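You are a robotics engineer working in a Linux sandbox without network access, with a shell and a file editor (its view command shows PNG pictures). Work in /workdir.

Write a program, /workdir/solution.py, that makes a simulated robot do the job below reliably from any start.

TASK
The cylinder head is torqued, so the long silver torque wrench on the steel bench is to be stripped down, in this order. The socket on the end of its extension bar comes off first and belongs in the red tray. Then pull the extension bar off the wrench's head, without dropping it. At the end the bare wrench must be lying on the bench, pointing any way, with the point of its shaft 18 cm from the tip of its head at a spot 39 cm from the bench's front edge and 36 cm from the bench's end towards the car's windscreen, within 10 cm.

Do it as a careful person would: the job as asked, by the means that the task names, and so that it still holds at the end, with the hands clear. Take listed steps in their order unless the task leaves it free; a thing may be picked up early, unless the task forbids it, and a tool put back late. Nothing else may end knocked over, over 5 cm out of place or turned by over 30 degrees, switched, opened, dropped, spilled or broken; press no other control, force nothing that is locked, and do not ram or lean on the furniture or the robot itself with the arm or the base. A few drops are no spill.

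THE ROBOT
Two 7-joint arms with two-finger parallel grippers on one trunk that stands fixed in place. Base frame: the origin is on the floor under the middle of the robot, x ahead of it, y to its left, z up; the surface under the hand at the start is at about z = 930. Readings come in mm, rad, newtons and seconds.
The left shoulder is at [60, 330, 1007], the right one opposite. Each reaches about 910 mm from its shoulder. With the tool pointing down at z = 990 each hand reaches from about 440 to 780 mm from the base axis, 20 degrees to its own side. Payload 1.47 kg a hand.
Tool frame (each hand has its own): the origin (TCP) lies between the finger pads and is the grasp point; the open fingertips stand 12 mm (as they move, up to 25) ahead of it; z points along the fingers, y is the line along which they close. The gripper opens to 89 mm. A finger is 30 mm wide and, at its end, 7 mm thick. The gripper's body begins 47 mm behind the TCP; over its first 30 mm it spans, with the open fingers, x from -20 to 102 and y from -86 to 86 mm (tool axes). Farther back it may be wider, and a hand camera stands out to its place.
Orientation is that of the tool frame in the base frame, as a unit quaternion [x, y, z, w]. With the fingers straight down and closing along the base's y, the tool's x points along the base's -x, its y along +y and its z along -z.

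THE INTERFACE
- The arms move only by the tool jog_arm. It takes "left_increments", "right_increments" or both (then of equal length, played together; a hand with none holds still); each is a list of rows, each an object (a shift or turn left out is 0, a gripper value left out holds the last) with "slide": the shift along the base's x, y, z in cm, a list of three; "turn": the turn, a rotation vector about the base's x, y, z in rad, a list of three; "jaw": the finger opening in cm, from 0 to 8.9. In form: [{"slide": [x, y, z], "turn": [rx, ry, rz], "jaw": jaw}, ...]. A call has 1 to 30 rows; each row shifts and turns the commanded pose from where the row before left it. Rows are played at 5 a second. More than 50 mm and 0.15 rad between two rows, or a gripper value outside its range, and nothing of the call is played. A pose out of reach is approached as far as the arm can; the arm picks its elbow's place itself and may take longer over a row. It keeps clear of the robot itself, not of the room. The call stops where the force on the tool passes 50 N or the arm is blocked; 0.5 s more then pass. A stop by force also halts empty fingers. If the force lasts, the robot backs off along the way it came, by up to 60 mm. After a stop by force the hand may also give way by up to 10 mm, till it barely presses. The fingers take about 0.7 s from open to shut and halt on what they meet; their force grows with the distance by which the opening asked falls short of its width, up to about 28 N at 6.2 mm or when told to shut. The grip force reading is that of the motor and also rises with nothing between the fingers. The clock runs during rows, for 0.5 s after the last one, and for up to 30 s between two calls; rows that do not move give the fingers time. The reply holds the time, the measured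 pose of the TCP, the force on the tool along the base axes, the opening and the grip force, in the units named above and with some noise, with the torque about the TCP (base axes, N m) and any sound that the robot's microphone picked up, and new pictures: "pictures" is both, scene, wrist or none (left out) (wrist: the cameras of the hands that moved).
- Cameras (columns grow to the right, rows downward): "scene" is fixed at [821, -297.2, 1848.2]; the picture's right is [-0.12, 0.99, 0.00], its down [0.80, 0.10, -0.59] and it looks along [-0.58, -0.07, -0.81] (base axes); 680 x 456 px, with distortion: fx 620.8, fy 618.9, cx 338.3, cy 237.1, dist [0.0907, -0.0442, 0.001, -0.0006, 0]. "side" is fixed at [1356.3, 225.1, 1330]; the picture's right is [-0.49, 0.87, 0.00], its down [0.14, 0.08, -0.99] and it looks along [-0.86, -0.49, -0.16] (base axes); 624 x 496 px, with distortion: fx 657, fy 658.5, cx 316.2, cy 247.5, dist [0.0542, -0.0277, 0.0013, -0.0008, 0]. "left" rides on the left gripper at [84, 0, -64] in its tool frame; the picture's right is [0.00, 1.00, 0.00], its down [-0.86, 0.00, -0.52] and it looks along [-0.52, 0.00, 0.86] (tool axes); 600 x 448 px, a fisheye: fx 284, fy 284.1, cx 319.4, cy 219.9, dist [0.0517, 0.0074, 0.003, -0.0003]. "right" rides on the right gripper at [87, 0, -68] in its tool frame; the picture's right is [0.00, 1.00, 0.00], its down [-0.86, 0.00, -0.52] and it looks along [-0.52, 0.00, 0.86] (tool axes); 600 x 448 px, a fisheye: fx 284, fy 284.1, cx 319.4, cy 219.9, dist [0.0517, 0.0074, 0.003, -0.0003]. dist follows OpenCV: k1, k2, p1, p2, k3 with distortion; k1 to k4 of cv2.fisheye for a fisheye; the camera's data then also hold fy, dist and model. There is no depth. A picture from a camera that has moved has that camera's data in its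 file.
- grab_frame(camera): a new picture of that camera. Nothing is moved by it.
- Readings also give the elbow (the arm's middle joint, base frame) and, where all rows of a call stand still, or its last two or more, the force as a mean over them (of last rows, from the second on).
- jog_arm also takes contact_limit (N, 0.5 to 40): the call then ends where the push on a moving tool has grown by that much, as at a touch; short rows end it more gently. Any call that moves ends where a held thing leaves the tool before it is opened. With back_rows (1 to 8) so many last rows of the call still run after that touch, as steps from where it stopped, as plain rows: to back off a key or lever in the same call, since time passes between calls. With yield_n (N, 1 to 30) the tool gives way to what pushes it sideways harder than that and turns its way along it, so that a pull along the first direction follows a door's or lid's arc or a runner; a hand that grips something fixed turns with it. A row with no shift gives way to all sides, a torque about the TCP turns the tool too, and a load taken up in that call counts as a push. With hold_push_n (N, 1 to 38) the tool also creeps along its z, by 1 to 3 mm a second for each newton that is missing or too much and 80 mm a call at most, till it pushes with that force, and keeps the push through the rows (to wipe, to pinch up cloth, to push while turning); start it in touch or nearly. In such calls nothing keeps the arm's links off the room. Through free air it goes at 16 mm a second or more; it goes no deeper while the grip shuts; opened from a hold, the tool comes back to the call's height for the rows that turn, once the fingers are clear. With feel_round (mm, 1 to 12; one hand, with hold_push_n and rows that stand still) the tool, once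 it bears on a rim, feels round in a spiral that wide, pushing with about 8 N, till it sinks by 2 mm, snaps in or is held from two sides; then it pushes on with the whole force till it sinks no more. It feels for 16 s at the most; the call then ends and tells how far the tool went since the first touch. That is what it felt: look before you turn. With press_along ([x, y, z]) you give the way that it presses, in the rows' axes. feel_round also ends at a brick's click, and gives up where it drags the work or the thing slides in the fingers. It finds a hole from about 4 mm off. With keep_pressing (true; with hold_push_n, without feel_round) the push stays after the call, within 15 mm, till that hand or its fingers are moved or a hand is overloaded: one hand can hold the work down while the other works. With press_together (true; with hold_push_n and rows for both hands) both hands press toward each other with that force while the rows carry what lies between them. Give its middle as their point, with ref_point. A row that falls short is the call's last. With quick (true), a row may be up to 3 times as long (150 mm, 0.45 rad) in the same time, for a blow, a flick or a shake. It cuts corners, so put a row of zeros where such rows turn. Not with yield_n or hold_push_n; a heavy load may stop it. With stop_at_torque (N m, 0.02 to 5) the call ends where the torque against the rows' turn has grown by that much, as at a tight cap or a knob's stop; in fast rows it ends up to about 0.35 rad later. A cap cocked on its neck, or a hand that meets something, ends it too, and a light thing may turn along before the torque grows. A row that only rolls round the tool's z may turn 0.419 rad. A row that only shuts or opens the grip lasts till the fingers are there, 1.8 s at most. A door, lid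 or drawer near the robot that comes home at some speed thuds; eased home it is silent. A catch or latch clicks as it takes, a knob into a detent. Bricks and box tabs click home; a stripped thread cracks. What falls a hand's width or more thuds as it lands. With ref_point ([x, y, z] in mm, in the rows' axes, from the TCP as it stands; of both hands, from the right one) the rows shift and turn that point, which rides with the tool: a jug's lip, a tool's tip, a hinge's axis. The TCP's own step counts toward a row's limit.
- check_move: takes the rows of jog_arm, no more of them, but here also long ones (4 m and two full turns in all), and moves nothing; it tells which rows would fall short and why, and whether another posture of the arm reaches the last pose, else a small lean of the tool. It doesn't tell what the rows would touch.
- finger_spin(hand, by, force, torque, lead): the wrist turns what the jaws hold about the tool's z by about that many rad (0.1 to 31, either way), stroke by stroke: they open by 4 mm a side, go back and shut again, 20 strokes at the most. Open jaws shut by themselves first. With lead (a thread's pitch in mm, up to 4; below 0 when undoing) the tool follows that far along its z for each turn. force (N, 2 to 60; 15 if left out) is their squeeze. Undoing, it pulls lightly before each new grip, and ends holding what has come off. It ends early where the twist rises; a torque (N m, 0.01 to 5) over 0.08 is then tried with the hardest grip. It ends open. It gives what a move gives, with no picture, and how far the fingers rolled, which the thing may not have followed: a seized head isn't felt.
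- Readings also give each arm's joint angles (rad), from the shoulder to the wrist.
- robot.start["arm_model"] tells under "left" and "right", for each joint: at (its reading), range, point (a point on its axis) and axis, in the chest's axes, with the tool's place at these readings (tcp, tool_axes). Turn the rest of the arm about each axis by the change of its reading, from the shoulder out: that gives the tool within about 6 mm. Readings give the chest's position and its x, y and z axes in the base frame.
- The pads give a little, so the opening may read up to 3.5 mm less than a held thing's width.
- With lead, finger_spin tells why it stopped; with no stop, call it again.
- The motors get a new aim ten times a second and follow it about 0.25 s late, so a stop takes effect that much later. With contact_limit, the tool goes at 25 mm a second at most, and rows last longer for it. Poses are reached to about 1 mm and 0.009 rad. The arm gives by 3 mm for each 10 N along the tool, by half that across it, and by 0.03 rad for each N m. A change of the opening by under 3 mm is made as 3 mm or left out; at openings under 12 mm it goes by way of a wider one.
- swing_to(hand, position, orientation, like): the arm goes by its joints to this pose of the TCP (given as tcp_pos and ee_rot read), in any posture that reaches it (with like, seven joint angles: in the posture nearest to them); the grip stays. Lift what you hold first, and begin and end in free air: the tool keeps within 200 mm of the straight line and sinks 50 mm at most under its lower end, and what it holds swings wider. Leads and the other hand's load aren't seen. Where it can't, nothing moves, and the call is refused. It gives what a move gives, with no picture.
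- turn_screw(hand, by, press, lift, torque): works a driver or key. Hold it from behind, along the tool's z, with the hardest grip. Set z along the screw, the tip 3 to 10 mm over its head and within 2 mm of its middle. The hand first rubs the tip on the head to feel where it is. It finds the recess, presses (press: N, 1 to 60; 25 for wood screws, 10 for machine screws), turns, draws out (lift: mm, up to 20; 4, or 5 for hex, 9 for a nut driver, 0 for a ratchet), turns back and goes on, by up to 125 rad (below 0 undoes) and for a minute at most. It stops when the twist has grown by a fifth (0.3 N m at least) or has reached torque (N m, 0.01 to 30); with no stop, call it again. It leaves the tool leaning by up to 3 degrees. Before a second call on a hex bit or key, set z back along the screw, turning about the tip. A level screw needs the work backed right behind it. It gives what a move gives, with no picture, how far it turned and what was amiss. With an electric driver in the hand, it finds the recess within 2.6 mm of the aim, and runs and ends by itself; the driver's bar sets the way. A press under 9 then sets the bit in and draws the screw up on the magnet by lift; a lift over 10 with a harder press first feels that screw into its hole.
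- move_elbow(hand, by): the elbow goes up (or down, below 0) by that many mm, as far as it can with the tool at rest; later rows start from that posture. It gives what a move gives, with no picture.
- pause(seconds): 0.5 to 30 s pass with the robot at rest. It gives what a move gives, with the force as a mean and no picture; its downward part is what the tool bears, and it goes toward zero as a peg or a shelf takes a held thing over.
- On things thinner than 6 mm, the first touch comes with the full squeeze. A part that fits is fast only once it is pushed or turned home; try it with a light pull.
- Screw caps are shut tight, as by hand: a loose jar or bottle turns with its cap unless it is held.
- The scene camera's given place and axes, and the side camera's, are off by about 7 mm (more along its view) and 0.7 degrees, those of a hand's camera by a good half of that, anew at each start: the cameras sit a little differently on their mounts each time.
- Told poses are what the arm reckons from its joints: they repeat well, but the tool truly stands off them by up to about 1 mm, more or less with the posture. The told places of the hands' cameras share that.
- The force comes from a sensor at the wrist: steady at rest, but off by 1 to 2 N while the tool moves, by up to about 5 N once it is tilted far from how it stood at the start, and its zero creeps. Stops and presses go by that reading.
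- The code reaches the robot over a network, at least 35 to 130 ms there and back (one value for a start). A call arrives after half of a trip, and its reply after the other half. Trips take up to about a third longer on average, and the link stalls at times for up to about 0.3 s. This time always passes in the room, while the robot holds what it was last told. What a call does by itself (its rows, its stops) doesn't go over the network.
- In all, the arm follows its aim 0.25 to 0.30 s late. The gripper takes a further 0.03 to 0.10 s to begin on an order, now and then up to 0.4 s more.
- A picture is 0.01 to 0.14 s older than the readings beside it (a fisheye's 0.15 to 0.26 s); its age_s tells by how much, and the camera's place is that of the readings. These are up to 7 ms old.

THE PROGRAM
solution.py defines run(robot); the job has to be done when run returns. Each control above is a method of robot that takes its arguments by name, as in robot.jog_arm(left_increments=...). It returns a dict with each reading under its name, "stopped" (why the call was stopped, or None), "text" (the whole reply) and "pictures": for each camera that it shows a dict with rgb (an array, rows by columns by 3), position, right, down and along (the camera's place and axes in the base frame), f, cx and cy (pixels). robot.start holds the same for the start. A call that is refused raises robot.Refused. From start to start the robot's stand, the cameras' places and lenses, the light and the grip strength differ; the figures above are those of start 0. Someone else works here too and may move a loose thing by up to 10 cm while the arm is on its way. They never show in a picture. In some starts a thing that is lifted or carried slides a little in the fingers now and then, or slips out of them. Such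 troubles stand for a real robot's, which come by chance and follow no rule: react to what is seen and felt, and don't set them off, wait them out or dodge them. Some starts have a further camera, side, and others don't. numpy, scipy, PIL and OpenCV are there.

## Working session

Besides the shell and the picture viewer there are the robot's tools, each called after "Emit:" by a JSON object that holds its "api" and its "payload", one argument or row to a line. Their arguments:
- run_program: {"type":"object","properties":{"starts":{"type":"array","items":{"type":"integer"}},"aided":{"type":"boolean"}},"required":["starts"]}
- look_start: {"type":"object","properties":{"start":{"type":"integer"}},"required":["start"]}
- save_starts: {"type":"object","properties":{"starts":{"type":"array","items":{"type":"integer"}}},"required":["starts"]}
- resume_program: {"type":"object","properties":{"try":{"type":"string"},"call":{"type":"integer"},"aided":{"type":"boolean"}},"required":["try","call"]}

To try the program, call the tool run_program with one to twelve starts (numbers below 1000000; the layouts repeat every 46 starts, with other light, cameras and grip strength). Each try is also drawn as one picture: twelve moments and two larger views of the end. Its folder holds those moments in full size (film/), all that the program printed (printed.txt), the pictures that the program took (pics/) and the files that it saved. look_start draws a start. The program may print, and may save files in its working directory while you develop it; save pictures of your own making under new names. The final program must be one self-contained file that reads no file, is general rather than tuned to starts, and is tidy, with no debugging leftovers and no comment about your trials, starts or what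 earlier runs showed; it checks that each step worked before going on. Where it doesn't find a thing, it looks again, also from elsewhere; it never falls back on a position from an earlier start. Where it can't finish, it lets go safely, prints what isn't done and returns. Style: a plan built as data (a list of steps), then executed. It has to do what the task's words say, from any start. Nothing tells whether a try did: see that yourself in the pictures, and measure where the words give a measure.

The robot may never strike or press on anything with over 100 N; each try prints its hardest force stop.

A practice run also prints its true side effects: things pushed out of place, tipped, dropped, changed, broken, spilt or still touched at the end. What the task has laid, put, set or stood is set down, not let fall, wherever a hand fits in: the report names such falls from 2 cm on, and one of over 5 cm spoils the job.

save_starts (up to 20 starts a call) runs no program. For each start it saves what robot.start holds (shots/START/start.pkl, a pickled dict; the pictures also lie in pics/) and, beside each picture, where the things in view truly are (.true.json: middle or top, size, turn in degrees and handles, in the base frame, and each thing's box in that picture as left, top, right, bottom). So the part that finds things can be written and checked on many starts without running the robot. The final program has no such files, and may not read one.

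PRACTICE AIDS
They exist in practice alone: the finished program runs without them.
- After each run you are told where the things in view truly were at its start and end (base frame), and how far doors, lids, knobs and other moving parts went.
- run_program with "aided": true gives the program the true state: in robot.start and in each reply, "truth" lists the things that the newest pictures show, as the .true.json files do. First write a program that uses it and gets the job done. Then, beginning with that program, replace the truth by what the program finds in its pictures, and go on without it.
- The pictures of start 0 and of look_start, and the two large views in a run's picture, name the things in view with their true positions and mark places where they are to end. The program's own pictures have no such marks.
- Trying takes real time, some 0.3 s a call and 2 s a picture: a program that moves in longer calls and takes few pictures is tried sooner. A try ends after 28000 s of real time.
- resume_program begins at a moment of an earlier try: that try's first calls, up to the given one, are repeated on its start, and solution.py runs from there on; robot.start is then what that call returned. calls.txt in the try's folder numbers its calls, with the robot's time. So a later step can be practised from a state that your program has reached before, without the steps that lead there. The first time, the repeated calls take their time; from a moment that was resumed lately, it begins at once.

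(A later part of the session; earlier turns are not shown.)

View /workdir/m.png

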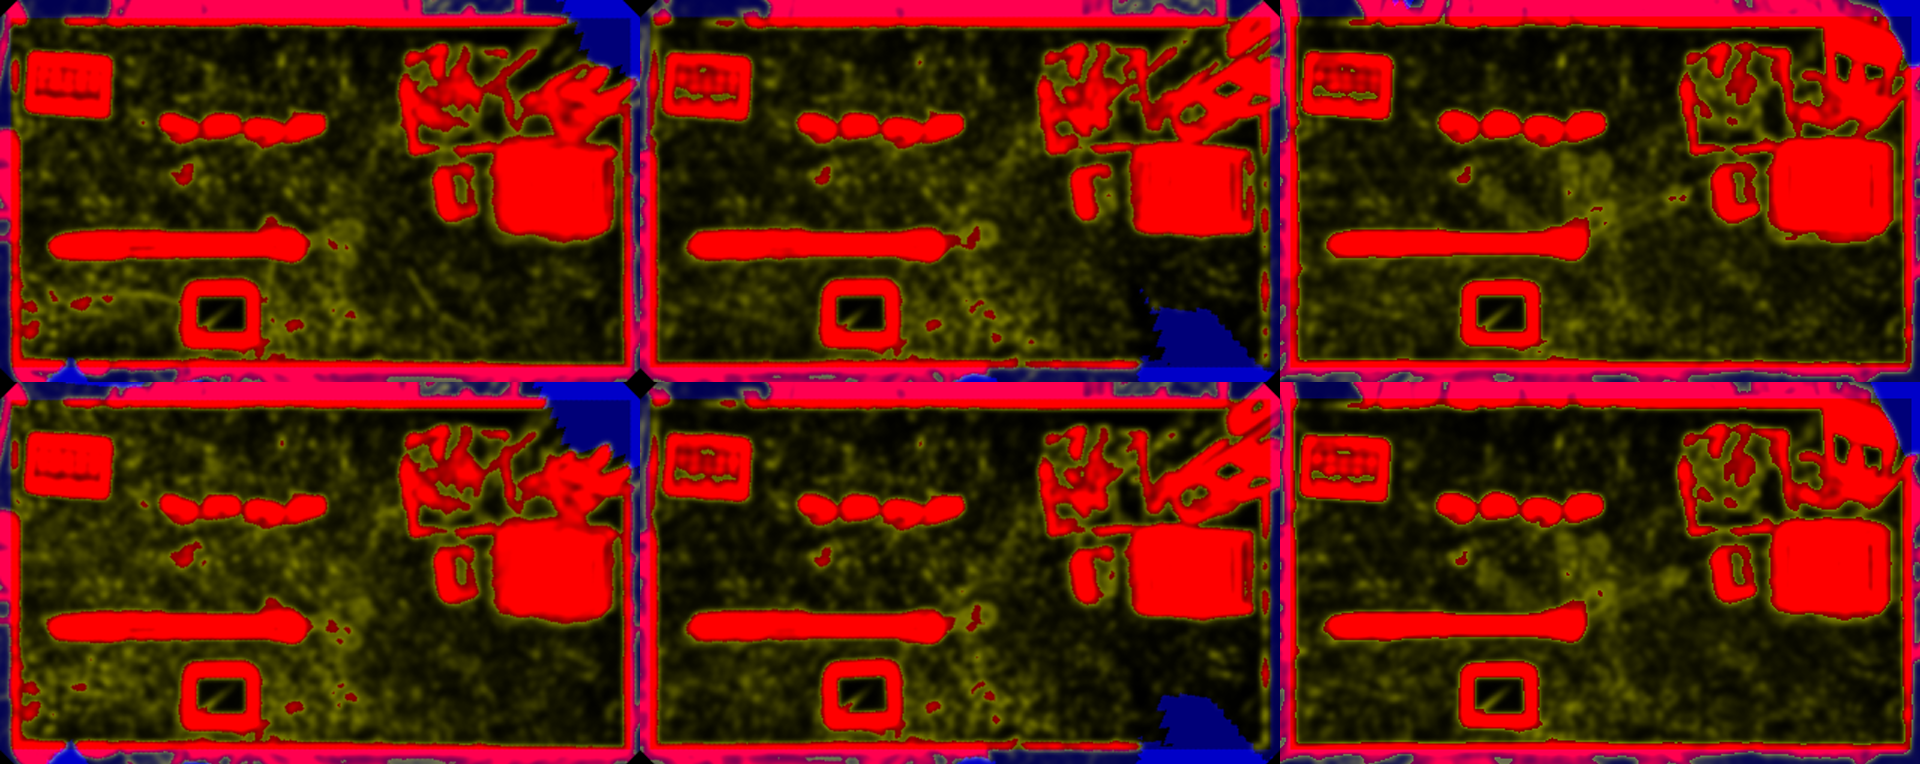

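```bash
cd /workdir && ls && cat src/a_head.py src/b_arm.py
```

```text
build.sh
ds.py
exp1.py
kin.py
lib_arm.py
lib_geo.py
lib_move.py
m.png
m2.png
m_right.png
m_scene.png
m_w.png
m_z.png
mont.py
pics
runs
shots
solution.py
src
start0
summ.py
t_cal.py
t_coarse.py
t_fit.py
t_lib.py
t_plan.py
t_tune.py
"""Strip the torque wrench: socket into the red tray, extension bar off, bare wrench to its spot.

Lengths are in mm, angles in rad, forces in N, all in the base frame.
"""
from dataclasses import dataclass, field, replace
from itertools import combinations
from typing import Callable

import cv2
import numpy as np
from scipy import ndimage, optimize
from scipy.spatial.transform import Rotation

HANDS = ("left", "right")
UP = np.array([0.0, 0.0, 1.0])
BENCH_Z, BENCH_SIZE = 930.0, (1240.0, 700.0)

# The wrench's spot: the shaft's point 180 from the tip goes 390 from the front edge, 360 from the end.
MARK_FROM_TIP, SPOT_FROM_FRONT, SPOT_FROM_END = 180.0, 390.0, 360.0

# The parts' sizes. Heights are above the bench, lengths run from the drive towards the grip.
HEAD_RADIUS, WRENCH_LENGTH, SHAFT_WIDTH, SHAFT_HEIGHT = 21.0, 460.0, 22.0, 21.0
TRAY_SIZE, TRAY_RIM, TRAY_FLOOR = (130.0, 105.0), 22.0, 4.0
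MARK = MARK_FROM_TIP - HEAD_RADIUS

PRESS_AT, BALANCE = 36.0, 188.0

OPEN, AJAR = 89.0, 46.0
FINGERTIP = np.array([-15.0, 0.0, 25.0])


@dataclass(frozen=True)
class Part:
    """A part to pull off: its width, and the heights of its ends and of the grip while it is mounted."""
    name: str
    width: float
    foot: float
    top: float
    held_at: float


SOCKET = Part("socket", 23.0, 141.0, 180.0, 173.0)
BAR = Part("extension bar", 17.0, 31.0, 156.0, 143.0)


class Trouble(Exception):
    """A step did not come out as it should."""


def unit(v):
    return np.asarray(v, float) / np.linalg.norm(v)


def heading(angle):
    return np.array([np.cos(angle), np.sin(angle), 0.0])


def bearing(v):
    return float(np.arctan2(v[1], v[0]))


def wrap(angle):
    return (angle + np.pi) % (2 * np.pi) - np.pi


def above_bench(point, height):
    return np.array([point[0], point[1], BENCH_Z + height])


def level_distance(a, b):
    return float(np.hypot(a[0] - b[0], a[1] - b[1]))


def degrees(*values):
    return np.radians(values)


def short_of(value, wanted):
    """How far a value stays under what is wanted, as a share of it."""
    return np.maximum(wanted - value, 0.0) / wanted


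# ---------------------------------------------------------------- things and poses

@dataclass(frozen=True)
class Pose:
    """A tool pose whose fingers close on the level. They point along yaw, pitch below the level."""
    pos: np.ndarray
    yaw: float
    pitch: float

    @property
    def axes(self):
        ahead, side = heading(self.yaw), -heading(self.yaw + np.pi / 2)
        sin, cos = np.sin(self.pitch), np.cos(self.pitch)
        return np.column_stack([sin * ahead + cos * UP, side, cos * ahead - sin * UP])

    def moved(self, shift):
        return replace(self, pos=self.pos + shift)

    def raised(self, by):
        return self.moved(by * UP)

    def backed(self, by):
        return self.moved(-by * self.axes[:, 2])

    def at_height(self, height):
        return replace(self, pos=above_bench(self.pos, height))


@dataclass(frozen=True)
class Wrench:
    """The wrench by its drive's place on the bench and the direction from there to its grip."""
    drive: np.ndarray
    yaw: float

    def point(self, along, height=SHAFT_HEIGHT):
        return above_bench(self.drive + along * heading(self.yaw), height)

    def balls(self, top=0.0):
        lying = [[*self.point(s), 12 if 50 < s < 235 else 17] for s in np.arange(0, WRENCH_LENGTH, 12)]
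        return np.vstack([lying, self.bar_balls(top)])

    def bar_balls(self, top):
        return np.array([[*self.point(0, h), 11] for h in np.arange(top - 10, BAR.foot, -10)]).reshape(-1, 4)


@dataclass(frozen=True)
class Tray:
    middle: np.ndarray
    yaw: float

    def rim(self, count=12):
        a, b = TRAY_SIZE[0] / 2 * heading(self.yaw), TRAY_SIZE[1] / 2 * heading(self.yaw + np.pi / 2)
        run = np.linspace(-1, 1, count)[:, None]
        return above_bench(self.middle, TRAY_RIM) + np.vstack([a + run * b, -a + run * b, b + run * a, -b + run * a])

    def balls(self):
        return np.array([[*(p - 6 * UP), 6] for p in self.rim()])

    def inset(self, points):
        """How far points lie inside the tray's rim."""
        place = (points - self.middle) @ np.column_stack([heading(self.yaw), heading(self.yaw + np.pi / 2)])
        return (np.divide(TRAY_SIZE, 2) - np.abs(place)).min(-1)


@dataclass(frozen=True)
class Bench:
    """The bench by its front corner at the windscreen's end and the direction from front to back."""
    corner: np.ndarray
    yaw: float

    def point(self, from_end, from_front):
        return above_bench(self.corner + from_end * heading(self.yaw + np.pi / 2) + from_front * heading(self.yaw), 0)

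    def inset(self, points):
        """How far points lie inside the bench's edges."""
        place = (points - self.point(0, 0)) @ np.column_stack([heading(self.yaw + np.pi / 2), heading(self.yaw)])
        return np.minimum(place, BENCH_SIZE - place).min(-1)

    @property
    def spot(self):
        return self.point(SPOT_FROM_END, SPOT_FROM_FRONT)


# ---------------------------------------------------------------- the robot's shape and reach

def hand_boxes(jaw):
    """The hand as boxes (low corner, high corner) in its tool frame; the first two are the fingers."""
    half, tip, knuckle = jaw / 2, 25 - 13 * (jaw / OPEN) ** 2, 52 + 0.39 * jaw
    return np.array([
        [[-15, half, -20], [15, half + 10, tip]], [[-15, -half - 10, -20], [15, -half, tip]],
        [[-18, half, -47], [18, half + 26, -20]], [[-18, -half - 26, -47], [18, -half, -20]],
        [[-20, -knuckle, -80], [20, knuckle, -40]], [[-24, -54, -70], [24, 54, -47]],
        [[-38, -54, -150], [38, 54, -70]], [[-42, -42, -275], [42, 42, -150]],
        [[36, -15, -120], [104, 15, -50]], [[-72, -22, -118], [-36, 22, -70]]], float)


def hand_balls(pose, jaw):
    """Points along the edges of the hand's boxes, as balls (x, y, z, radius) of no size."""
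    low, high = hand_boxes(jaw).transpose(1, 0, 2)
    grid = np.stack(np.meshgrid(*[np.linspace(0, 1, 5)] * 3), -1).reshape(-1, 3)
    edges = grid[(grid % 1 == 0).sum(1) >= 2]
    points = (low[:, None] + edges * (high - low)[:, None]).reshape(-1, 3) @ pose.axes.T + pose.pos
    return np.column_stack([points, np.zeros(len(points))])


def hand_gap(pose, jaw, balls):
    """The least distance between the hand and the balls."""
    local = ((balls[:, :3] - pose.pos) @ pose.axes)[:, None]
    boxes = hand_boxes(jaw)
    over = np.maximum(boxes[:, 0] - local, local - boxes[:, 1])
    distance = np.linalg.norm(np.maximum(over, 0), axis=2) + np.minimum(over.max(2), 0)
    return float((distance - balls[:, 3:]).min())


def hands_gap(a, jaw_a, b, jaw_b):
    return min(hand_gap(a, jaw_a, hand_balls(b, jaw_b)), hand_gap(b, jaw_b, hand_balls(a, jaw_a)))


def balls_gap(a, b):
    return float((np.linalg.norm(a[:, None, :3] - b[:, :3], axis=2) - a[:, 3:] - b[:, 3]).min())


class Arm:
    """One arm's kinematics, for many postures at once."""

    def __init__(self, start, hand):
        model = start["arm_model"][hand]
        chest, origin = np.array(start["chest axes"], float), np.array(start["chest position"], float)
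        self.rest = np.array(model["at"])
        self.low, self.high = np.array(model["range"]).T
        self.points = np.array(model["point"]) @ chest + origin
        self.axes = np.array([unit(axis) for axis in model["axis"]]) @ chest
        self.tcp = np.array(model["tcp"]) @ chest + origin
        self.tool = Rotation.from_matrix((np.array(model["tool_axes"]) @ chest).T).as_matrix()
        self.shoulder = self.points[0]
        self.outward = np.sign(self.shoulder[1])
        self.foot = self.balls(self.rest)[:8]

    def forward(self, q):
        """The tool's place and axes, and each joint's point and axis."""
        turn, shift = np.tile(np.eye(3), (len(q), 1, 1)), np.zeros((len(q), 3))
        points, axes = np.empty((2, len(q), 7, 3))
        for j in range(7):
            points[:, j], axes[:, j] = turn @ self.points[j] + shift, turn @ self.axes[j]
            turn = turn @ Rotation.from_rotvec((q[:, j, None] - self.rest[j]) * self.axes[j]).as_matrix()
            shift = points[:, j] - turn @ self.points[j]
        return turn @ self.tcp + shift, turn @ self.tool, points, axes

    def inverse(self, pos, axes, q, rounds):
        """Postures near q that reach the poses, and which of them do."""
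        for _ in range(rounds):
            tcp, tool, points, pivots = self.forward(q)
            twist = Rotation.from_matrix(axes @ tool.transpose(0, 2, 1)).as_rotvec()
            error = np.hstack([(pos - tcp) / 300, twist])
            rates = np.concatenate([np.cross(pivots, tcp[:, None] - points) / 300, pivots], 2)
            step = (rates @ np.linalg.solve(rates.transpose(0, 2, 1) @ rates + 0.002 * np.eye(6), error[..., None]))[..., 0]
            step /= np.maximum(np.abs(step).max(1, keepdims=True) / 0.4, 1)
            q = np.clip(q + step, self.low + 0.05, self.high - 0.05)
        return q, np.linalg.norm(error, axis=1) < 0.006

    def strain(self, q):
        """How awkward postures are: near a limit, stretched, elbow swung aside or wrist near the bench."""
        points = self.forward(q)[2]
        room = np.minimum(q - self.low, self.high - q)
        stretch = np.linalg.norm(points[:, 4] - self.shoulder, axis=1)
        return (3 * short_of(room, 0.6).sum(1) ** 2 + 3 * short_of(650 - stretch, 30) ** 2 + 0.5 * q[:, 2] ** 2
                + 6 * short_of(points[:, 3:5, 2].min(1) - BENCH_Z - 60, 80) ** 2)

    def follow(self, routes, seeds):
        """For each route of poses: its least strain (infinite if out of reach) and the postures along it."""
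        q = np.tile(seeds, (len(routes), 1))
        strain, trail = np.zeros(len(q)), []
        for poses in zip(*routes):
            pos = np.repeat([pose.pos for pose in poses], len(seeds), 0)
            axes = np.repeat([pose.axes for pose in poses], len(seeds), 0)
            q, reached = self.inverse(pos, axes, q, 14 if trail else 35)
            strain = np.maximum(strain, np.where(reached, self.strain(q), np.inf))
            trail.append(q)
        best = strain.reshape(len(routes), -1).argmin(1) + len(seeds) * np.arange(len(routes))
        return strain[best], np.stack(trail, 1)[best]

    def seeds(self, point):
        """Elbow-up postures that face a point, with the wrist bent down or to either side, as first guesses."""
        first = self.azimuth(point) * np.sign(self.axes[0][2])
        wrists = [(0, 1.3, -1.5), (0, 1.3, 1.5), (-1, 0.7, 1), (1, 0.7, -1), (-2, 0.7, 2), (2, 0.7, -2)]
        return np.array([[first, 0.4, 0, 1.5, *wrist] for wrist in wrists])

    def balls(self, q):
        """The arm from its foot to its wrist as balls."""
        points = self.forward(np.array([q]))[2][0]
        links = ((points[0] - 250 * UP, points[0], 62), (points[0], points[3], 62), (points[3], points[4], 54))
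        return np.array([[*p, radius] for a, b, radius in links for p in np.linspace(a, b, 8)])

    def azimuth(self, point):
        return bearing(point - self.shoulder)

    def around(self, azimuth, radius, height):
        return above_bench(self.shoulder + radius * heading(azimuth), height)


# ---------------------------------------------------------------- moving the hands

class Hands:
    """The robot's controls, in terms of poses."""

    def __init__(self, robot):
        self.robot, self.reading = robot, robot.start
        self.arms = {hand: Arm(robot.start, hand) for hand in HANDS}

    def joints(self, hand):
        return np.array(self.reading[hand + "_joint angles"], float)

    def force(self, hand):
        return np.array(self.reading[hand + "_force"], float)

    def width(self, hand):
        return self.reading[hand + "_gripper_width"]

    def axes(self, hand):
        return Rotation.from_quat(self.reading[hand + "_ee_rot"]).as_matrix()

    def pose(self, hand):
        axes = self.axes(hand)
        yaw = bearing(axes[:, 1]) + np.pi / 2
        pitch = np.arctan2(-axes[2, 2], axes[:, 2] @ heading(yaw))
        return Pose(np.array(self.reading[hand + "_tcp_pos"], float), yaw, float(pitch))

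    def balls(self, hand):
        """The arm and its hand as they stand."""
        return np.vstack([self.arms[hand].balls(self.joints(hand)), hand_balls(self.pose(hand), self.width(hand))])

    def path(self, hand, route, stride):
        """Poses one row apart along a route. The yaw turns the way round that the last joint allows."""
        arm, q = self.arms[hand], self.joints(hand)
        last = self.pose(hand)
        rolled = arm.azimuth(last.pos) + q[6] * arm.forward(q[None])[3][0, 6, 2]
        last = replace(last, yaw=rolled + wrap(last.yaw - rolled))
        poses = []
        for goal in route:
            facing = arm.azimuth(goal.pos)
            goal = replace(goal, yaw=facing + wrap(goal.yaw - facing))
            turn = np.hypot(goal.yaw - last.yaw, goal.pitch - last.pitch)
            count = int(np.ceil(max(np.linalg.norm(goal.pos - last.pos) / stride, turn / 0.12, 1)))
            poses += [Pose(last.pos + s * (goal.pos - last.pos), last.yaw + s * (goal.yaw - last.yaw),
                           last.pitch + s * (goal.pitch - last.pitch)) for s in np.arange(1, count + 1) / count]
            last = goal
        return poses

    def rows(self, hand, poses, jaw):
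        pos, axes, rows = self.pose(hand).pos, self.axes(hand), []
        for pose in poses:
            rows.append({"slide": ((pose.pos - pos) / 10).tolist(),
                         "turn": Rotation.from_matrix(pose.axes @ axes.T).as_rotvec().tolist()})
            pos, axes = pose.pos, pose.axes
        if jaw is not None:
            rows[0]["jaw"] = jaw / 10
        return rows

    def play(self, rows, **options):
        """Play each hand's rows together; tells why the robot stopped early, if it did."""
        count = max(map(len, rows.values()))
        rows = {hand: own + [{}] * (count - len(own)) for hand, own in rows.items()}
        for first in range(0, count, 30):
            part = {hand + "_increments": own[first:first + 30] for hand, own in rows.items()}
            self.reading = self.robot.jog_arm(**part, **options)
            if self.reading["stopped"]:
                return self.reading["stopped"]
        return None

    def go_together(self, routes, jaw=None, stride=40.0, **options):
        rows = {hand: self.rows(hand, self.path(hand, route, stride), jaw) for hand, route in routes.items()}
        stopped = self.play(rows, **options)
        if stopped:
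            raise Trouble(stopped)
        for hand, route in routes.items():
            if np.linalg.norm(self.pose(hand).pos - route[-1].pos) > 15:
                raise Trouble(f"the {hand} hand did not get where it was sent")

    def go(self, hand, *route, **options):
        self.go_together({hand: route}, **options)

    def creep(self, hand, goal):
        """A slow last approach that ends at any touch."""
        self.go(hand, goal, stride=8.0, contact_limit=8)

    def lower(self, hand, depth, touch):
        """Go down until something is felt; tells whether it was."""
        count = int(np.ceil(depth / 3))
        return bool(self.play({hand: [{"slide": [0, 0, -depth / count / 10]}] * count}, contact_limit=touch))

    def nudge(self, shifts, count=1):
        """Shift the hands' aims, which under load is not the same as their places, and let them settle."""
        return self.play({hand: [{"slide": (np.asarray(shift) / count / 10).tolist()}] * count + [{}, {}]
                          for hand, shift in shifts.items()})

    def set_jaw(self, hand, jaw):
        self.play({hand: [{"jaw": jaw / 10}, {}, {}]})

    def holds(self, hand, width):
        return -4.0 < self.width(hand) - width < 3.0

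    def swing(self, hand, pose, posture):
        self.reading = self.robot.swing_to(hand=hand, position=pose.pos.tolist(), like=posture.tolist(),
                                           orientation=Rotation.from_matrix(pose.axes).as_quat().tolist())
        if self.reading["stopped"]:
            raise Trouble(self.reading["stopped"])

    def picture(self, hand):
        """A wrist picture, taken once the hand is at rest."""
        self.reading = self.robot.pause(seconds=0.5)
        return self.robot.grab_frame(camera=hand)["pictures"][hand]


def crowding(gap, wanted):
    """The cost of passing something with this gap."""
    return 6 * short_of(gap, wanted) ** 2 if gap > 3 else np.inf


def easiest(hands, hand, routes, jaw, obstacles, costs=None):
    """Of the routes from where the hand stands, the one that is best within reach and clear."""
    arm = hands.arms[hand]
    paths = [hands.path(hand, route, 30.0) for route in routes]
    paths = [[path[i] for i in np.linspace(0, len(path) - 1, 15)[1:].round().astype(int)] for path in paths]
    strain, trails = arm.follow(paths, hands.joints(hand)[None])
    cost = strain + (0 if costs is None else np.asarray(costs))
    best, least = None, np.inf
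    for k in np.argsort(cost):
        if cost[k] >= least:
            break
        gap = min(min(hand_gap(pose, jaw, obstacles), balls_gap(arm.balls(q), obstacles))
                  for pose, q in zip(paths[k], trails[k]))
        if cost[k] + crowding(gap, 25) < least:
            best, least = routes[k], cost[k] + crowding(gap, 25)
    if best is None:
        raise Trouble(f"the {hand} hand has no clear way there")
    return best
```

```bash
cd /workdir && cat src/c_grips.py src/e_job.py src/x_dev.py
```

```text
# ---------------------------------------------------------------- choosing two grips that fit together

SHAFT_GRIP_HEIGHT, BAR_HOLD_HEIGHT, BAR_AHEAD = 29.0, 96.0, 10.0
LOOK_HEIGHT, DRAW = 300.0, 42.0


@dataclass(frozen=True)
class Grip:
    """A way to take hold: poses from free air to the grip itself, and a posture for each."""
    hand: str
    route: list
    postures: np.ndarray
    cost: float

    @property
    def pose(self):
        return self.route[-1]


def other(hand):
    return HANDS[1 - HANDS.index(hand)]


def ranked_grips(hands, hand, routes, jaw, obstacles, costs=0.0):
    """The routes that this hand can follow, easiest first."""
    arm, partner = hands.arms[hand], hands.arms[other(hand)]
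    feet = np.vstack([partner.foot, arm.foot])
    strain, trails = arm.follow([route[::-1] for route in routes], arm.seeds(routes[0][-1].pos))
    grips = []
    for route, trail, cost in zip(routes, trails, strain + costs):
        if cost < 8:
            gap = min(min(hand_gap(pose, AJAR, feet), balls_gap(arm.balls(q), partner.foot))
                      for pose, q in zip(route, trail[::-1]))
            cost += crowding(gap, 40) + crowding(hand_gap(route[-1], jaw, obstacles), 10)
            grips.append(Grip(hand, route, trail[::-1], cost))
    return sorted((grip for grip in grips if grip.cost < 8), key=lambda grip: grip.cost)


def from_own_side(arm, ready, grip):
    """A route that comes in low from the arm's own side, under the other arm."""
    azimuth, aside = arm.azimuth(ready.pos), 0.25 * arm.outward
    gate = replace(grip, pos=arm.around(azimuth, min(level_distance(ready.pos, arm.shoulder), 580), 170))
    return [Pose(arm.around(aside, 540, 320), aside + grip.yaw - azimuth, grip.pitch), gate, ready, grip]


def from_above(grip):
    return [grip.at_height(LOOK_HEIGHT), grip.raised(DRAW), grip]


def bar_holds(hands, hand, wrench, tray):
    """Nearly level grips on the bar, under the socket."""
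    arm, middle = hands.arms[hand], wrench.point(0, BAR_HOLD_HEIGHT)
    yaws = arm.azimuth(middle) + degrees(-60, -52, -44, -36, -28, -22, -17, 17, 22, 28, 36, 44, 52, 60)
    poses = [Pose(middle - BAR_AHEAD * heading(yaw), yaw, pitch) for yaw in yaws for pitch in degrees(4, 9)]
    routes = [from_own_side(arm, pose.backed(75).raised(10), pose) for pose in poses]
    return ranked_grips(hands, hand, routes, AJAR, np.vstack([tray.balls(), wrench.balls()]))


def top_pulls(hands, hand, wrench, tray, part):
    """Grips on a part from above, leaning as far as the reach needs."""
    top = wrench.point(0, part.held_at)
    poses = [Pose(top, hands.arms[hand].azimuth(top) + skew, pitch)
             for skew in np.radians(np.arange(-135, 136, 15)) for pitch in degrees(50, 58, 66, 78, 90, 102, 114)]
    leans = np.array([(pose.pitch - np.pi / 2) ** 2 for pose in poses])
    return ranked_grips(hands, hand, [from_above(pose) for pose in poses], AJAR, tray.balls(), 0.5 * leans)


def head_presses(hands, hand, wrench, tray):
    """Poses in which the shut fingertips rest on the flat of the head, behind the drive."""
    arm, flat = hands.arms[hand], wrench.point(PRESS_AT, BAR.foot)
    poses = [Pose(flat, arm.azimuth(flat) + skew, pitch)
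             for skew in np.radians(np.arange(-60, 61, 10)) for pitch in degrees(26, 31, 37, 44, 52)]
    poses = [pose.moved(-pose.axes @ FINGERTIP) for pose in poses]
    routes = [from_own_side(arm, pose.moved(35 * UP - 70 * heading(pose.yaw)), pose) for pose in poses]
    bar = wrench.bar_balls(BAR.top + DRAW)
    costs = np.array([crowding(hand_gap(pose, 0, bar), 14) for pose in poses])
    return ranked_grips(hands, hand, routes, 0, tray.balls(), costs)


def grips_gap(hands, steady, steady_jaw, pull):
    """The least room between the two hands and arms, as one steadies and the other grips."""
    steady_arm, pull_arm = (hands.arms[grip.hand].balls(grip.postures[-1]) for grip in (steady, pull))
    return min(*(hands_gap(steady.pose, steady_jaw, pose, AJAR) for pose in pull.route[-2:]),
               balls_gap(steady_arm, pull_arm), hand_gap(steady.pose, AJAR, pull_arm), hand_gap(pull.pose, AJAR, steady_arm))


def best_pair(hands, steadies, steady_jaw, pulls):
    """The cheapest steadying grip and pulling grip that leave each other room, after their cost."""
    best = (np.inf, None, None)
    for steady in steadies[:16]:
        for pull in pulls[:60]:
            if steady.cost + pull.cost >= best[0]:
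                break
            cost = steady.cost + pull.cost + crowding(grips_gap(hands, steady, steady_jaw, pull), 22)
            if cost < best[0]:
                best = (cost, steady, pull)
    return best


def plan_pull(hands, wrench, tray, part):
    """An arm lifts little at full stretch, so the nearer hand pulls and the farther one bears down."""
    puller = min(HANDS, key=lambda hand: level_distance(hands.arms[hand].shoulder, wrench.drive))
    steadies, jaw = (bar_holds, BAR.width) if part is SOCKET else (head_presses, 0)
    return best_pair(hands, steadies(hands, other(puller), wrench, tray), jaw, top_pulls(hands, puller, wrench, tray, part))


# ---------------------------------------------------------------- the job

class Job:
    """What is known of the bench and the parts, and the actions that the plan is made of."""

    def __init__(self, robot):
        self.hands = Hands(robot)
        self.bench = self.tray = self.wrench = None
        self.clutter = np.empty((0, 3))
        self.steady = self.pull = None
        self.stack = SOCKET.top

    # ---- looking

    def rest_pose(self, hand, azimuth=None):
        arm = self.hands.arms[hand]
        azimuth = 0.25 * arm.outward if azimuth is None else azimuth
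        return Pose(arm.around(azimuth, 330, 380), azimuth, np.radians(57))

    def nearer(self, point):
        return min(HANDS, key=lambda hand: level_distance(self.hands.arms[hand].shoulder, point))

    def survey(self):
        pictures = []
        for azimuth in degrees(0, -48, 48):
            self.hands.go_together({hand: [self.rest_pose(hand, azimuth)] for hand in HANDS}, jaw=OPEN)
            pictures += [self.hands.picture(hand) for hand in HANDS]
        self.hands.go_together({hand: [self.rest_pose(hand)] for hand in HANDS})
        self.bench, self.tray, self.wrench, self.clutter = stub_survey(self, pictures)

    def obstacles(self, hand):
        return np.vstack([self.hands.balls(other(hand)), self.wrench.balls(self.stack)])

    def rest(self, hand):
        self.hands.go(hand, self.hands.pose(hand).at_height(LOOK_HEIGHT), self.rest_pose(hand), jaw=OPEN)

    def look_at(self, hand, target, skew=0.0):
        """A picture of the target from above, with the hand turned by about skew from facing it."""
        facing, routes, costs = self.hands.arms[hand].azimuth(target), [], []
        for share in (1.0, 0.6, 0.2):
            for pitch in degrees(45, 55, 65, 75, 85):
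                pose = Pose(target, facing + share * skew, pitch)
                pose = pose.moved(-30 * pose.axes[:, 0])
                pose = pose.backed((BENCH_Z + LOOK_HEIGHT - pose.pos[2]) / np.sin(pitch))
                routes.append([self.hands.pose(hand).at_height(LOOK_HEIGHT), pose])
                costs.append(1 - share + 2 * (pitch - 1.25) ** 2)
        self.hands.go(hand, *easiest(self.hands, hand, routes, OPEN, self.obstacles(hand), costs), jaw=OPEN)
        return self.hands.picture(hand)

    def study_wrench(self):
        hand, top = self.nearer(self.wrench.drive), self.wrench.point(0, self.stack)
        pictures = [self.look_at(hand, self.wrench.point(MARK))]
        pictures += [self.look_at(hand, top, skew) for skew in degrees(-70, 70)]
        self.wrench = stub_wrench(self, pictures)

    # ---- pulling a part off

    def get_ready(self, part):
        hands = self.hands
        self.study_wrench()
        cost, self.steady, self.pull = plan_pull(hands, self.wrench, self.tray, part)
        debug_grips(self, cost, part)
        if self.steady is None:
            raise Trouble("the two hands cannot both get at the wrench")
        standby, gate, ready, _ = self.steady.route
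        hands.go(self.pull.hand, hands.pose(self.pull.hand).at_height(LOOK_HEIGHT), self.pull.route[0])
        hands.swing(self.steady.hand, standby, self.steady.postures[0])
        hands.go(self.steady.hand, gate, ready, jaw=OPEN)
        debug(self, "ready", self.steady.hand, self.steady.postures[2])
        now = stub_wrench(self, [hands.picture(self.pull.hand), hands.picture(self.steady.hand)])
        if level_distance(now.drive, self.wrench.drive) > 6:
            self.wrench = now
            hands.go(self.steady.hand, gate, standby)
            raise Trouble("the wrench has been moved")

    def hold_bar(self):
        hands, hand, grip = self.hands, self.steady.hand, self.steady.pose
        hands.go(hand, grip.backed(45), jaw=AJAR)
        hands.creep(hand, grip)
        hands.set_jaw(hand, 0)
        debug(self, "bar", hand, self.steady.postures[3])
        if not hands.holds(hand, BAR.width):
            raise Trouble("the bar is not in the fingers")

    def press_head(self):
        hands, hand, press = self.hands, self.steady.hand, self.steady.pose
        hands.set_jaw(hand, 0)
        hands.go(hand, press.raised(14), stride=10.0, contact_limit=8)
        hands.picture(hand)
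        felt = hands.lower(hand, 24, 3)
        debug(self, f"press {felt} {press.pos}", hand, self.steady.postures[3])
        if not felt:
            raise Trouble("the fingertips did not meet the head")

    def take_from_above(self, part):
        hands, hand, grip = self.hands, self.pull.hand, self.pull.pose
        hands.go(hand, grip.raised(DRAW), jaw=AJAR)
        hands.picture(hand)
        hands.creep(hand, grip)
        hands.set_jaw(hand, 0)
        debug(self, "upper", hand, self.pull.postures[-1])
        if not hands.holds(hand, part.width):
            raise Trouble("the fingers did not close on the part")

    def pull_apart(self):
        """One hand pulls up while the other bears down, so that the wrench stays on the bench."""
        hands, puller, holder = self.hands, self.pull.hand, self.steady.hand
        free = {hand: hands.force(hand)[2] for hand in HANDS}
        floor = hands.pose(puller).pos[2]
        raised, pressed, peak = 0.0, 0.0, 0.0
        pull = push = 0.0
        while pull < 44 and raised < 60:
            press = float(np.clip(0.7 * (min(pull + 4, 40) - push), 0, 6))
            rise = 2.0 if push > min(pull, 38) - 4 or pressed > 50 else 0.0
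            hands.nudge({puller: rise * UP, holder: -press * UP})
            raised, pressed = raised + rise, pressed + press
            pull, push = free[puller] - hands.force(puller)[2], hands.force(holder)[2] - free[holder]
            risen, peak = hands.pose(puller).pos[2] - floor, max(peak, pull)
            print("   pull", round(raised, 1), round(pressed, 1), "F", round(pull, 1), round(push, 1), "risen", round(risen, 1), hands.pose(holder).pos, hands.width(puller), hands.reading["stopped"])
            if risen > 10 and pull < 5:
                hands.nudge({puller: max(DRAW - raised, 0) * UP, holder: pressed * UP}, 3)
                print("PEAK", puller, round(peak, 1))
                return
        hands.nudge({puller: -raised * UP, holder: pressed * UP}, 3)
        raise Trouble("the part did not come off")

    def leave(self):
        standby, gate, ready, _ = self.steady.route
        hand = self.steady.hand
        if self.hands.width(hand) > 5:
            self.hands.set_jaw(hand, AJAR)
        self.hands.go(hand, self.hands.pose(hand).raised(6), ready, stride=20.0)
        self.hands.go(hand, gate, standby, jaw=OPEN)

    def pull_off(self, part):
        for _ in range(3):
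            try:
                self.get_ready(part)
                break
            except Trouble as trouble:
                print("TROUBLE", trouble)
        self.hold_bar() if part is SOCKET else self.press_head()
        self.take_from_above(part)
        self.pull_apart()
        if not self.hands.holds(self.pull.hand, part.width):
            raise Trouble(f"the {part.name} slipped out of the fingers")
        self.stack = BAR.top if part is SOCKET else 0.0
        self.hands.picture(self.pull.hand)
        self.leave()

    # ---- setting parts down

    def set_down(self, hand, down):
        hands = self.hands
        hands.go(hand, down.raised(35), down.raised(14), stride=15.0)
        print("touch", hands.lower(hand, 24, 3), hands.pose(hand).pos, down.pos, hands.width(hand))
        hands.set_jaw(hand, AJAR - 8)
        hands.go(hand, down.raised(60), stride=20.0)
        hands.go(hand, down.raised(120), jaw=OPEN)
        hands.picture(hand)

    def put_socket(self):
        hands, hand = self.hands, self.pull.hand
        now, height = hands.pose(hand), TRAY_FLOOR + SOCKET.held_at - SOCKET.foot
        routes, costs = [], []
        for turn in np.radians(np.arange(-180, 180, 20)):
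            over = Pose(above_bench(self.tray.middle, 130), now.yaw + turn, now.pitch)
            routes.append([replace(now, pos=now.pos + 0.4 * (over.pos - now.pos) * [1, 1, 0]), over, over.at_height(height)])
            costs.append(0.1 * abs(turn))
        aside, over, down = easiest(hands, hand, routes, AJAR, self.obstacles(hand), costs)
        hands.go(hand, aside, over, stride=25.0)
        debug(self, "over tray", hand)
        self.tray = stub_tray(self, [hands.picture(hand)])
        self.set_down(hand, replace(down, pos=above_bench(self.tray.middle, height)))

    def stand_bar(self):
        hands, hand = self.hands, self.pull.hand
        now, height = hands.pose(hand), BAR.held_at - BAR.foot
        placed = Wrench(self.bench.spot - MARK * heading(self.wrench.yaw), self.wrench.yaw)
        swept = [Wrench(self.wrench.drive + s * (placed.drive - self.wrench.drive), placed.yaw).balls()[:, :3] for s in np.linspace(0, 1, 8)]
        taken, swept = np.vstack([self.clutter, self.tray.rim()]), np.vstack(swept)
        routes, costs = [], []
        for from_end in np.arange(90, 1000, 30):
            for from_front in np.arange(90, 400, 30):
                spot = self.bench.point(from_end, from_front)
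                room = min(np.linalg.norm((spot - taken)[:, :2], axis=1).min(), self.bench.inset(spot))
                berth = np.linalg.norm((spot - swept)[:, :2], axis=1).min()
                if room > 35 and berth > 60:
                    over = replace(now, pos=above_bench(spot, height + 60))
                    over = replace(over, yaw=now.yaw + hands.arms[hand].azimuth(spot) - hands.arms[hand].azimuth(now.pos))
                    routes.append([over, over.at_height(height)])
                    costs.append(6 * short_of(room, 100) ** 2 + 6 * short_of(berth, 140) ** 2 + level_distance(spot, now.pos) / 300)
        keep = np.argsort(costs)[:40]
        over, down = easiest(hands, hand, [routes[k] for k in keep], AJAR, hands.balls(other(hand)), np.array(costs)[keep])
        hands.go(hand, over, stride=25.0)
        debug(self, "over stand", hand)
        hands.picture(hand)
        self.set_down(hand, down)
        self.bar = Wrench(down.pos, 0.0).bar_balls(BAR.top - BAR.foot)

    # ---- the wrench

    def carry_wrench(self):
        hands, hand = self.hands, self.nearer(self.bench.spot)
        self.rest(other(hand))
        self.wrench = stub_wrench(self, [self.look_at(hand, self.wrench.point(MARK))])
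        start, routes, costs = self.wrench.point(BALANCE, SHAFT_GRIP_HEIGHT), [], []
        spot = self.bench.spot + (BALANCE - MARK) * heading(self.wrench.yaw)
        for yaw in (self.wrench.yaw, self.wrench.yaw + np.pi):
            for short in np.arange(0, 61, 10):
                goal = above_bench(spot + short * unit((start - spot) * [1, 1, 0]), SHAFT_GRIP_HEIGHT)
                for pitch in degrees(75, 90, 105):
                    grip = Pose(start, yaw, pitch)
                    routes.append([grip.at_height(LOOK_HEIGHT), grip.raised(60), grip, replace(grip, pos=goal)])
                    costs.append(3 * (short / 40) ** 2 + 4 * (pitch - np.pi / 2) ** 2)
        above, near, grip, goal = easiest(hands, hand, routes, AJAR, np.vstack([hands.balls(other(hand)), self.bar, self.tray.balls()]), costs)
        hands.go(hand, above, grip.raised(150))
        hands.picture(hand)
        hands.go(hand, grip.raised(40), jaw=AJAR)
        hands.creep(hand, grip)
        free = hands.force(hand)
        hands.set_jaw(hand, 0)
        debug(self, "shaft", hand)
        hands.nudge({hand: 22 * UP}, 4)
        debug(self, "lifted", hand)
        print("weight", free - hands.force(hand), hands.reading[hand + "_ft_torque"])
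        hands.picture(hand)
        hands.nudge({hand: goal.pos - grip.pos}, 12)
        debug(self, "carried", hand)
        print("weight", free - hands.force(hand), hands.reading[hand + "_ft_torque"])
        hands.nudge({hand: -22 * UP}, 8)
        debug(self, "set", hand)
        hands.set_jaw(hand, AJAR)
        here = hands.pose(hand)
        hands.go(hand, here.raised(15), replace(here, pos=here.pos + 100 * UP + 60 * unit((hands.arms[hand].shoulder - here.pos) * [1, 1, 0])))
        self.wrench = stub_wrench(self, [self.look_at(hand, self.bench.spot)])
        self.look_at(hand, self.tray.middle)
        self.rest(hand)


def run(robot):
    job = Job(robot)
    dev_hook(job)
    job.survey()
    job.pull_off(SOCKET)
    job.put_socket()
    job.pull_off(BAR)
    job.stand_bar()
    job.carry_wrench()


# ---------------- dev only
import pickle
KNOWN = {}
LOG = []
_print = print
_out = open("dev.txt", "w")
def print(*a):
    _print(*a, file=_out, flush=True)

def dev_hook(job):
    play = job.hands.play
    def logged(rows, **options):
        r = play(rows, **options)
        t = job.hands.reading["text"]
        if "short" in t or r:
            print("   REPLY", round(job.hands.reading["clock"]), [l[:500] for l in t.split("\n") if "short" in l or "stopped" in l], {h: (job.hands.pose(h).pos, job.hands.joints(h)) for h in rows})
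        return r
    job.hands.play = logged
    np.set_printoptions(precision=2, suppress=True, linewidth=170)
    hands = job.hands
    plain = hands.picture
    def note(r):
        for t in r.get("truth", []):
            key = t["name"] if t["name"] != "cam bearing cap" else t["name"] + str(t["yaw"])
            if key in KNOWN and "centre" in t and np.linalg.norm(np.subtract(t["centre"], KNOWN[key]["centre"])) > 8 and t["name"] not in ("torque wrench grip", "old head bolt"):
                print("   MOVED", round(hands.reading["clock"], 1), key, KNOWN[key]["centre"], "->", t["centre"], t.get("yaw"), t.get("tilt"))
            KNOWN[key] = t
    note(hands.robot.start)
    def picture(hand):
        hands.reading = hands.robot.pause(seconds=0.5)
        r = hands.robot.grab_frame(camera=hand)
        p = r["pictures"][hand]
        note(r)
        LOG.append({"hand": hand, "pic": {k: v for k, v in p.items()}, "truth": dict(KNOWN), "stack": job.stack,
                    "reading": {k: v for k, v in hands.reading.items() if k not in ("pictures", "text")}})
        pickle.dump(LOG[-1], open(f"log{len(LOG) - 1:02d}.pkl", "wb"))
        return p
    hands.picture = picture

def stub_wrench(job, pictures):
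    yaw = np.radians(KNOWN["torque wrench"]["yaw"])
    bar, body = np.array(KNOWN["extension bar"]["centre"]), np.array(KNOWN["torque wrench"]["centre"])
    if job.stack == 0:
        return Wrench(above_bench(body - job.body_at * heading(yaw), 0), yaw)
    job.body_at = level_distance(body, bar)
    return Wrench(above_bench(bar, 0), bearing(body - bar))

def stub_tray(job, pictures):
    return Tray(above_bench(KNOWN["red tray"]["centre"], 0), np.radians(KNOWN["red tray"]["yaw"]))

def stub_survey(job, pictures):
    m = KNOWN["steel bench middle"]
    yaw = np.radians(m["yaw"] + 90)
    bench = Bench(np.array(m["top"]) - 390 * heading(yaw) - 360 * heading(yaw + np.pi / 2), yaw)
    things = [t["centre"] for k, t in KNOWN.items() if "centre" in t and not any(w in k for w in ("wrench", "socket", "extension", "red tray"))]
    return bench, stub_tray(job, pictures), stub_wrench(job, pictures), np.array(things).reshape(-1, 3)

def debug(job, tag, hand, planned=None):
    r = job.hands.reading
    print(f"[{r['clock']:.0f}]", tag, hand, r[hand + "_tcp_pos"], "F", r[hand + "_force"], "w", r[hand + "_gripper_width"], "g", r[hand + "_gripper_force"], "q", np.array(r[hand + "_joint angles"]),
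          "" if planned is None else planned, "wrist z", job.hands.arms[hand].forward(job.hands.joints(hand)[None])[2][0, 4, 2].round())

def debug_grips(job, cost, part):
    if job.steady is None:
        print("no grips"); return
    f = lambda g: (g.hand, np.degrees([wrap(g.pose.yaw - job.hands.arms[g.hand].azimuth(job.wrench.drive)), g.pose.pitch]).round(), round(g.cost, 2))
    print("grips", round(cost, 2), *f(job.steady), *f(job.pull), "gap", round(grips_gap(job.hands, job.steady, BAR.width if part is SOCKET else 0, job.pull)))
```

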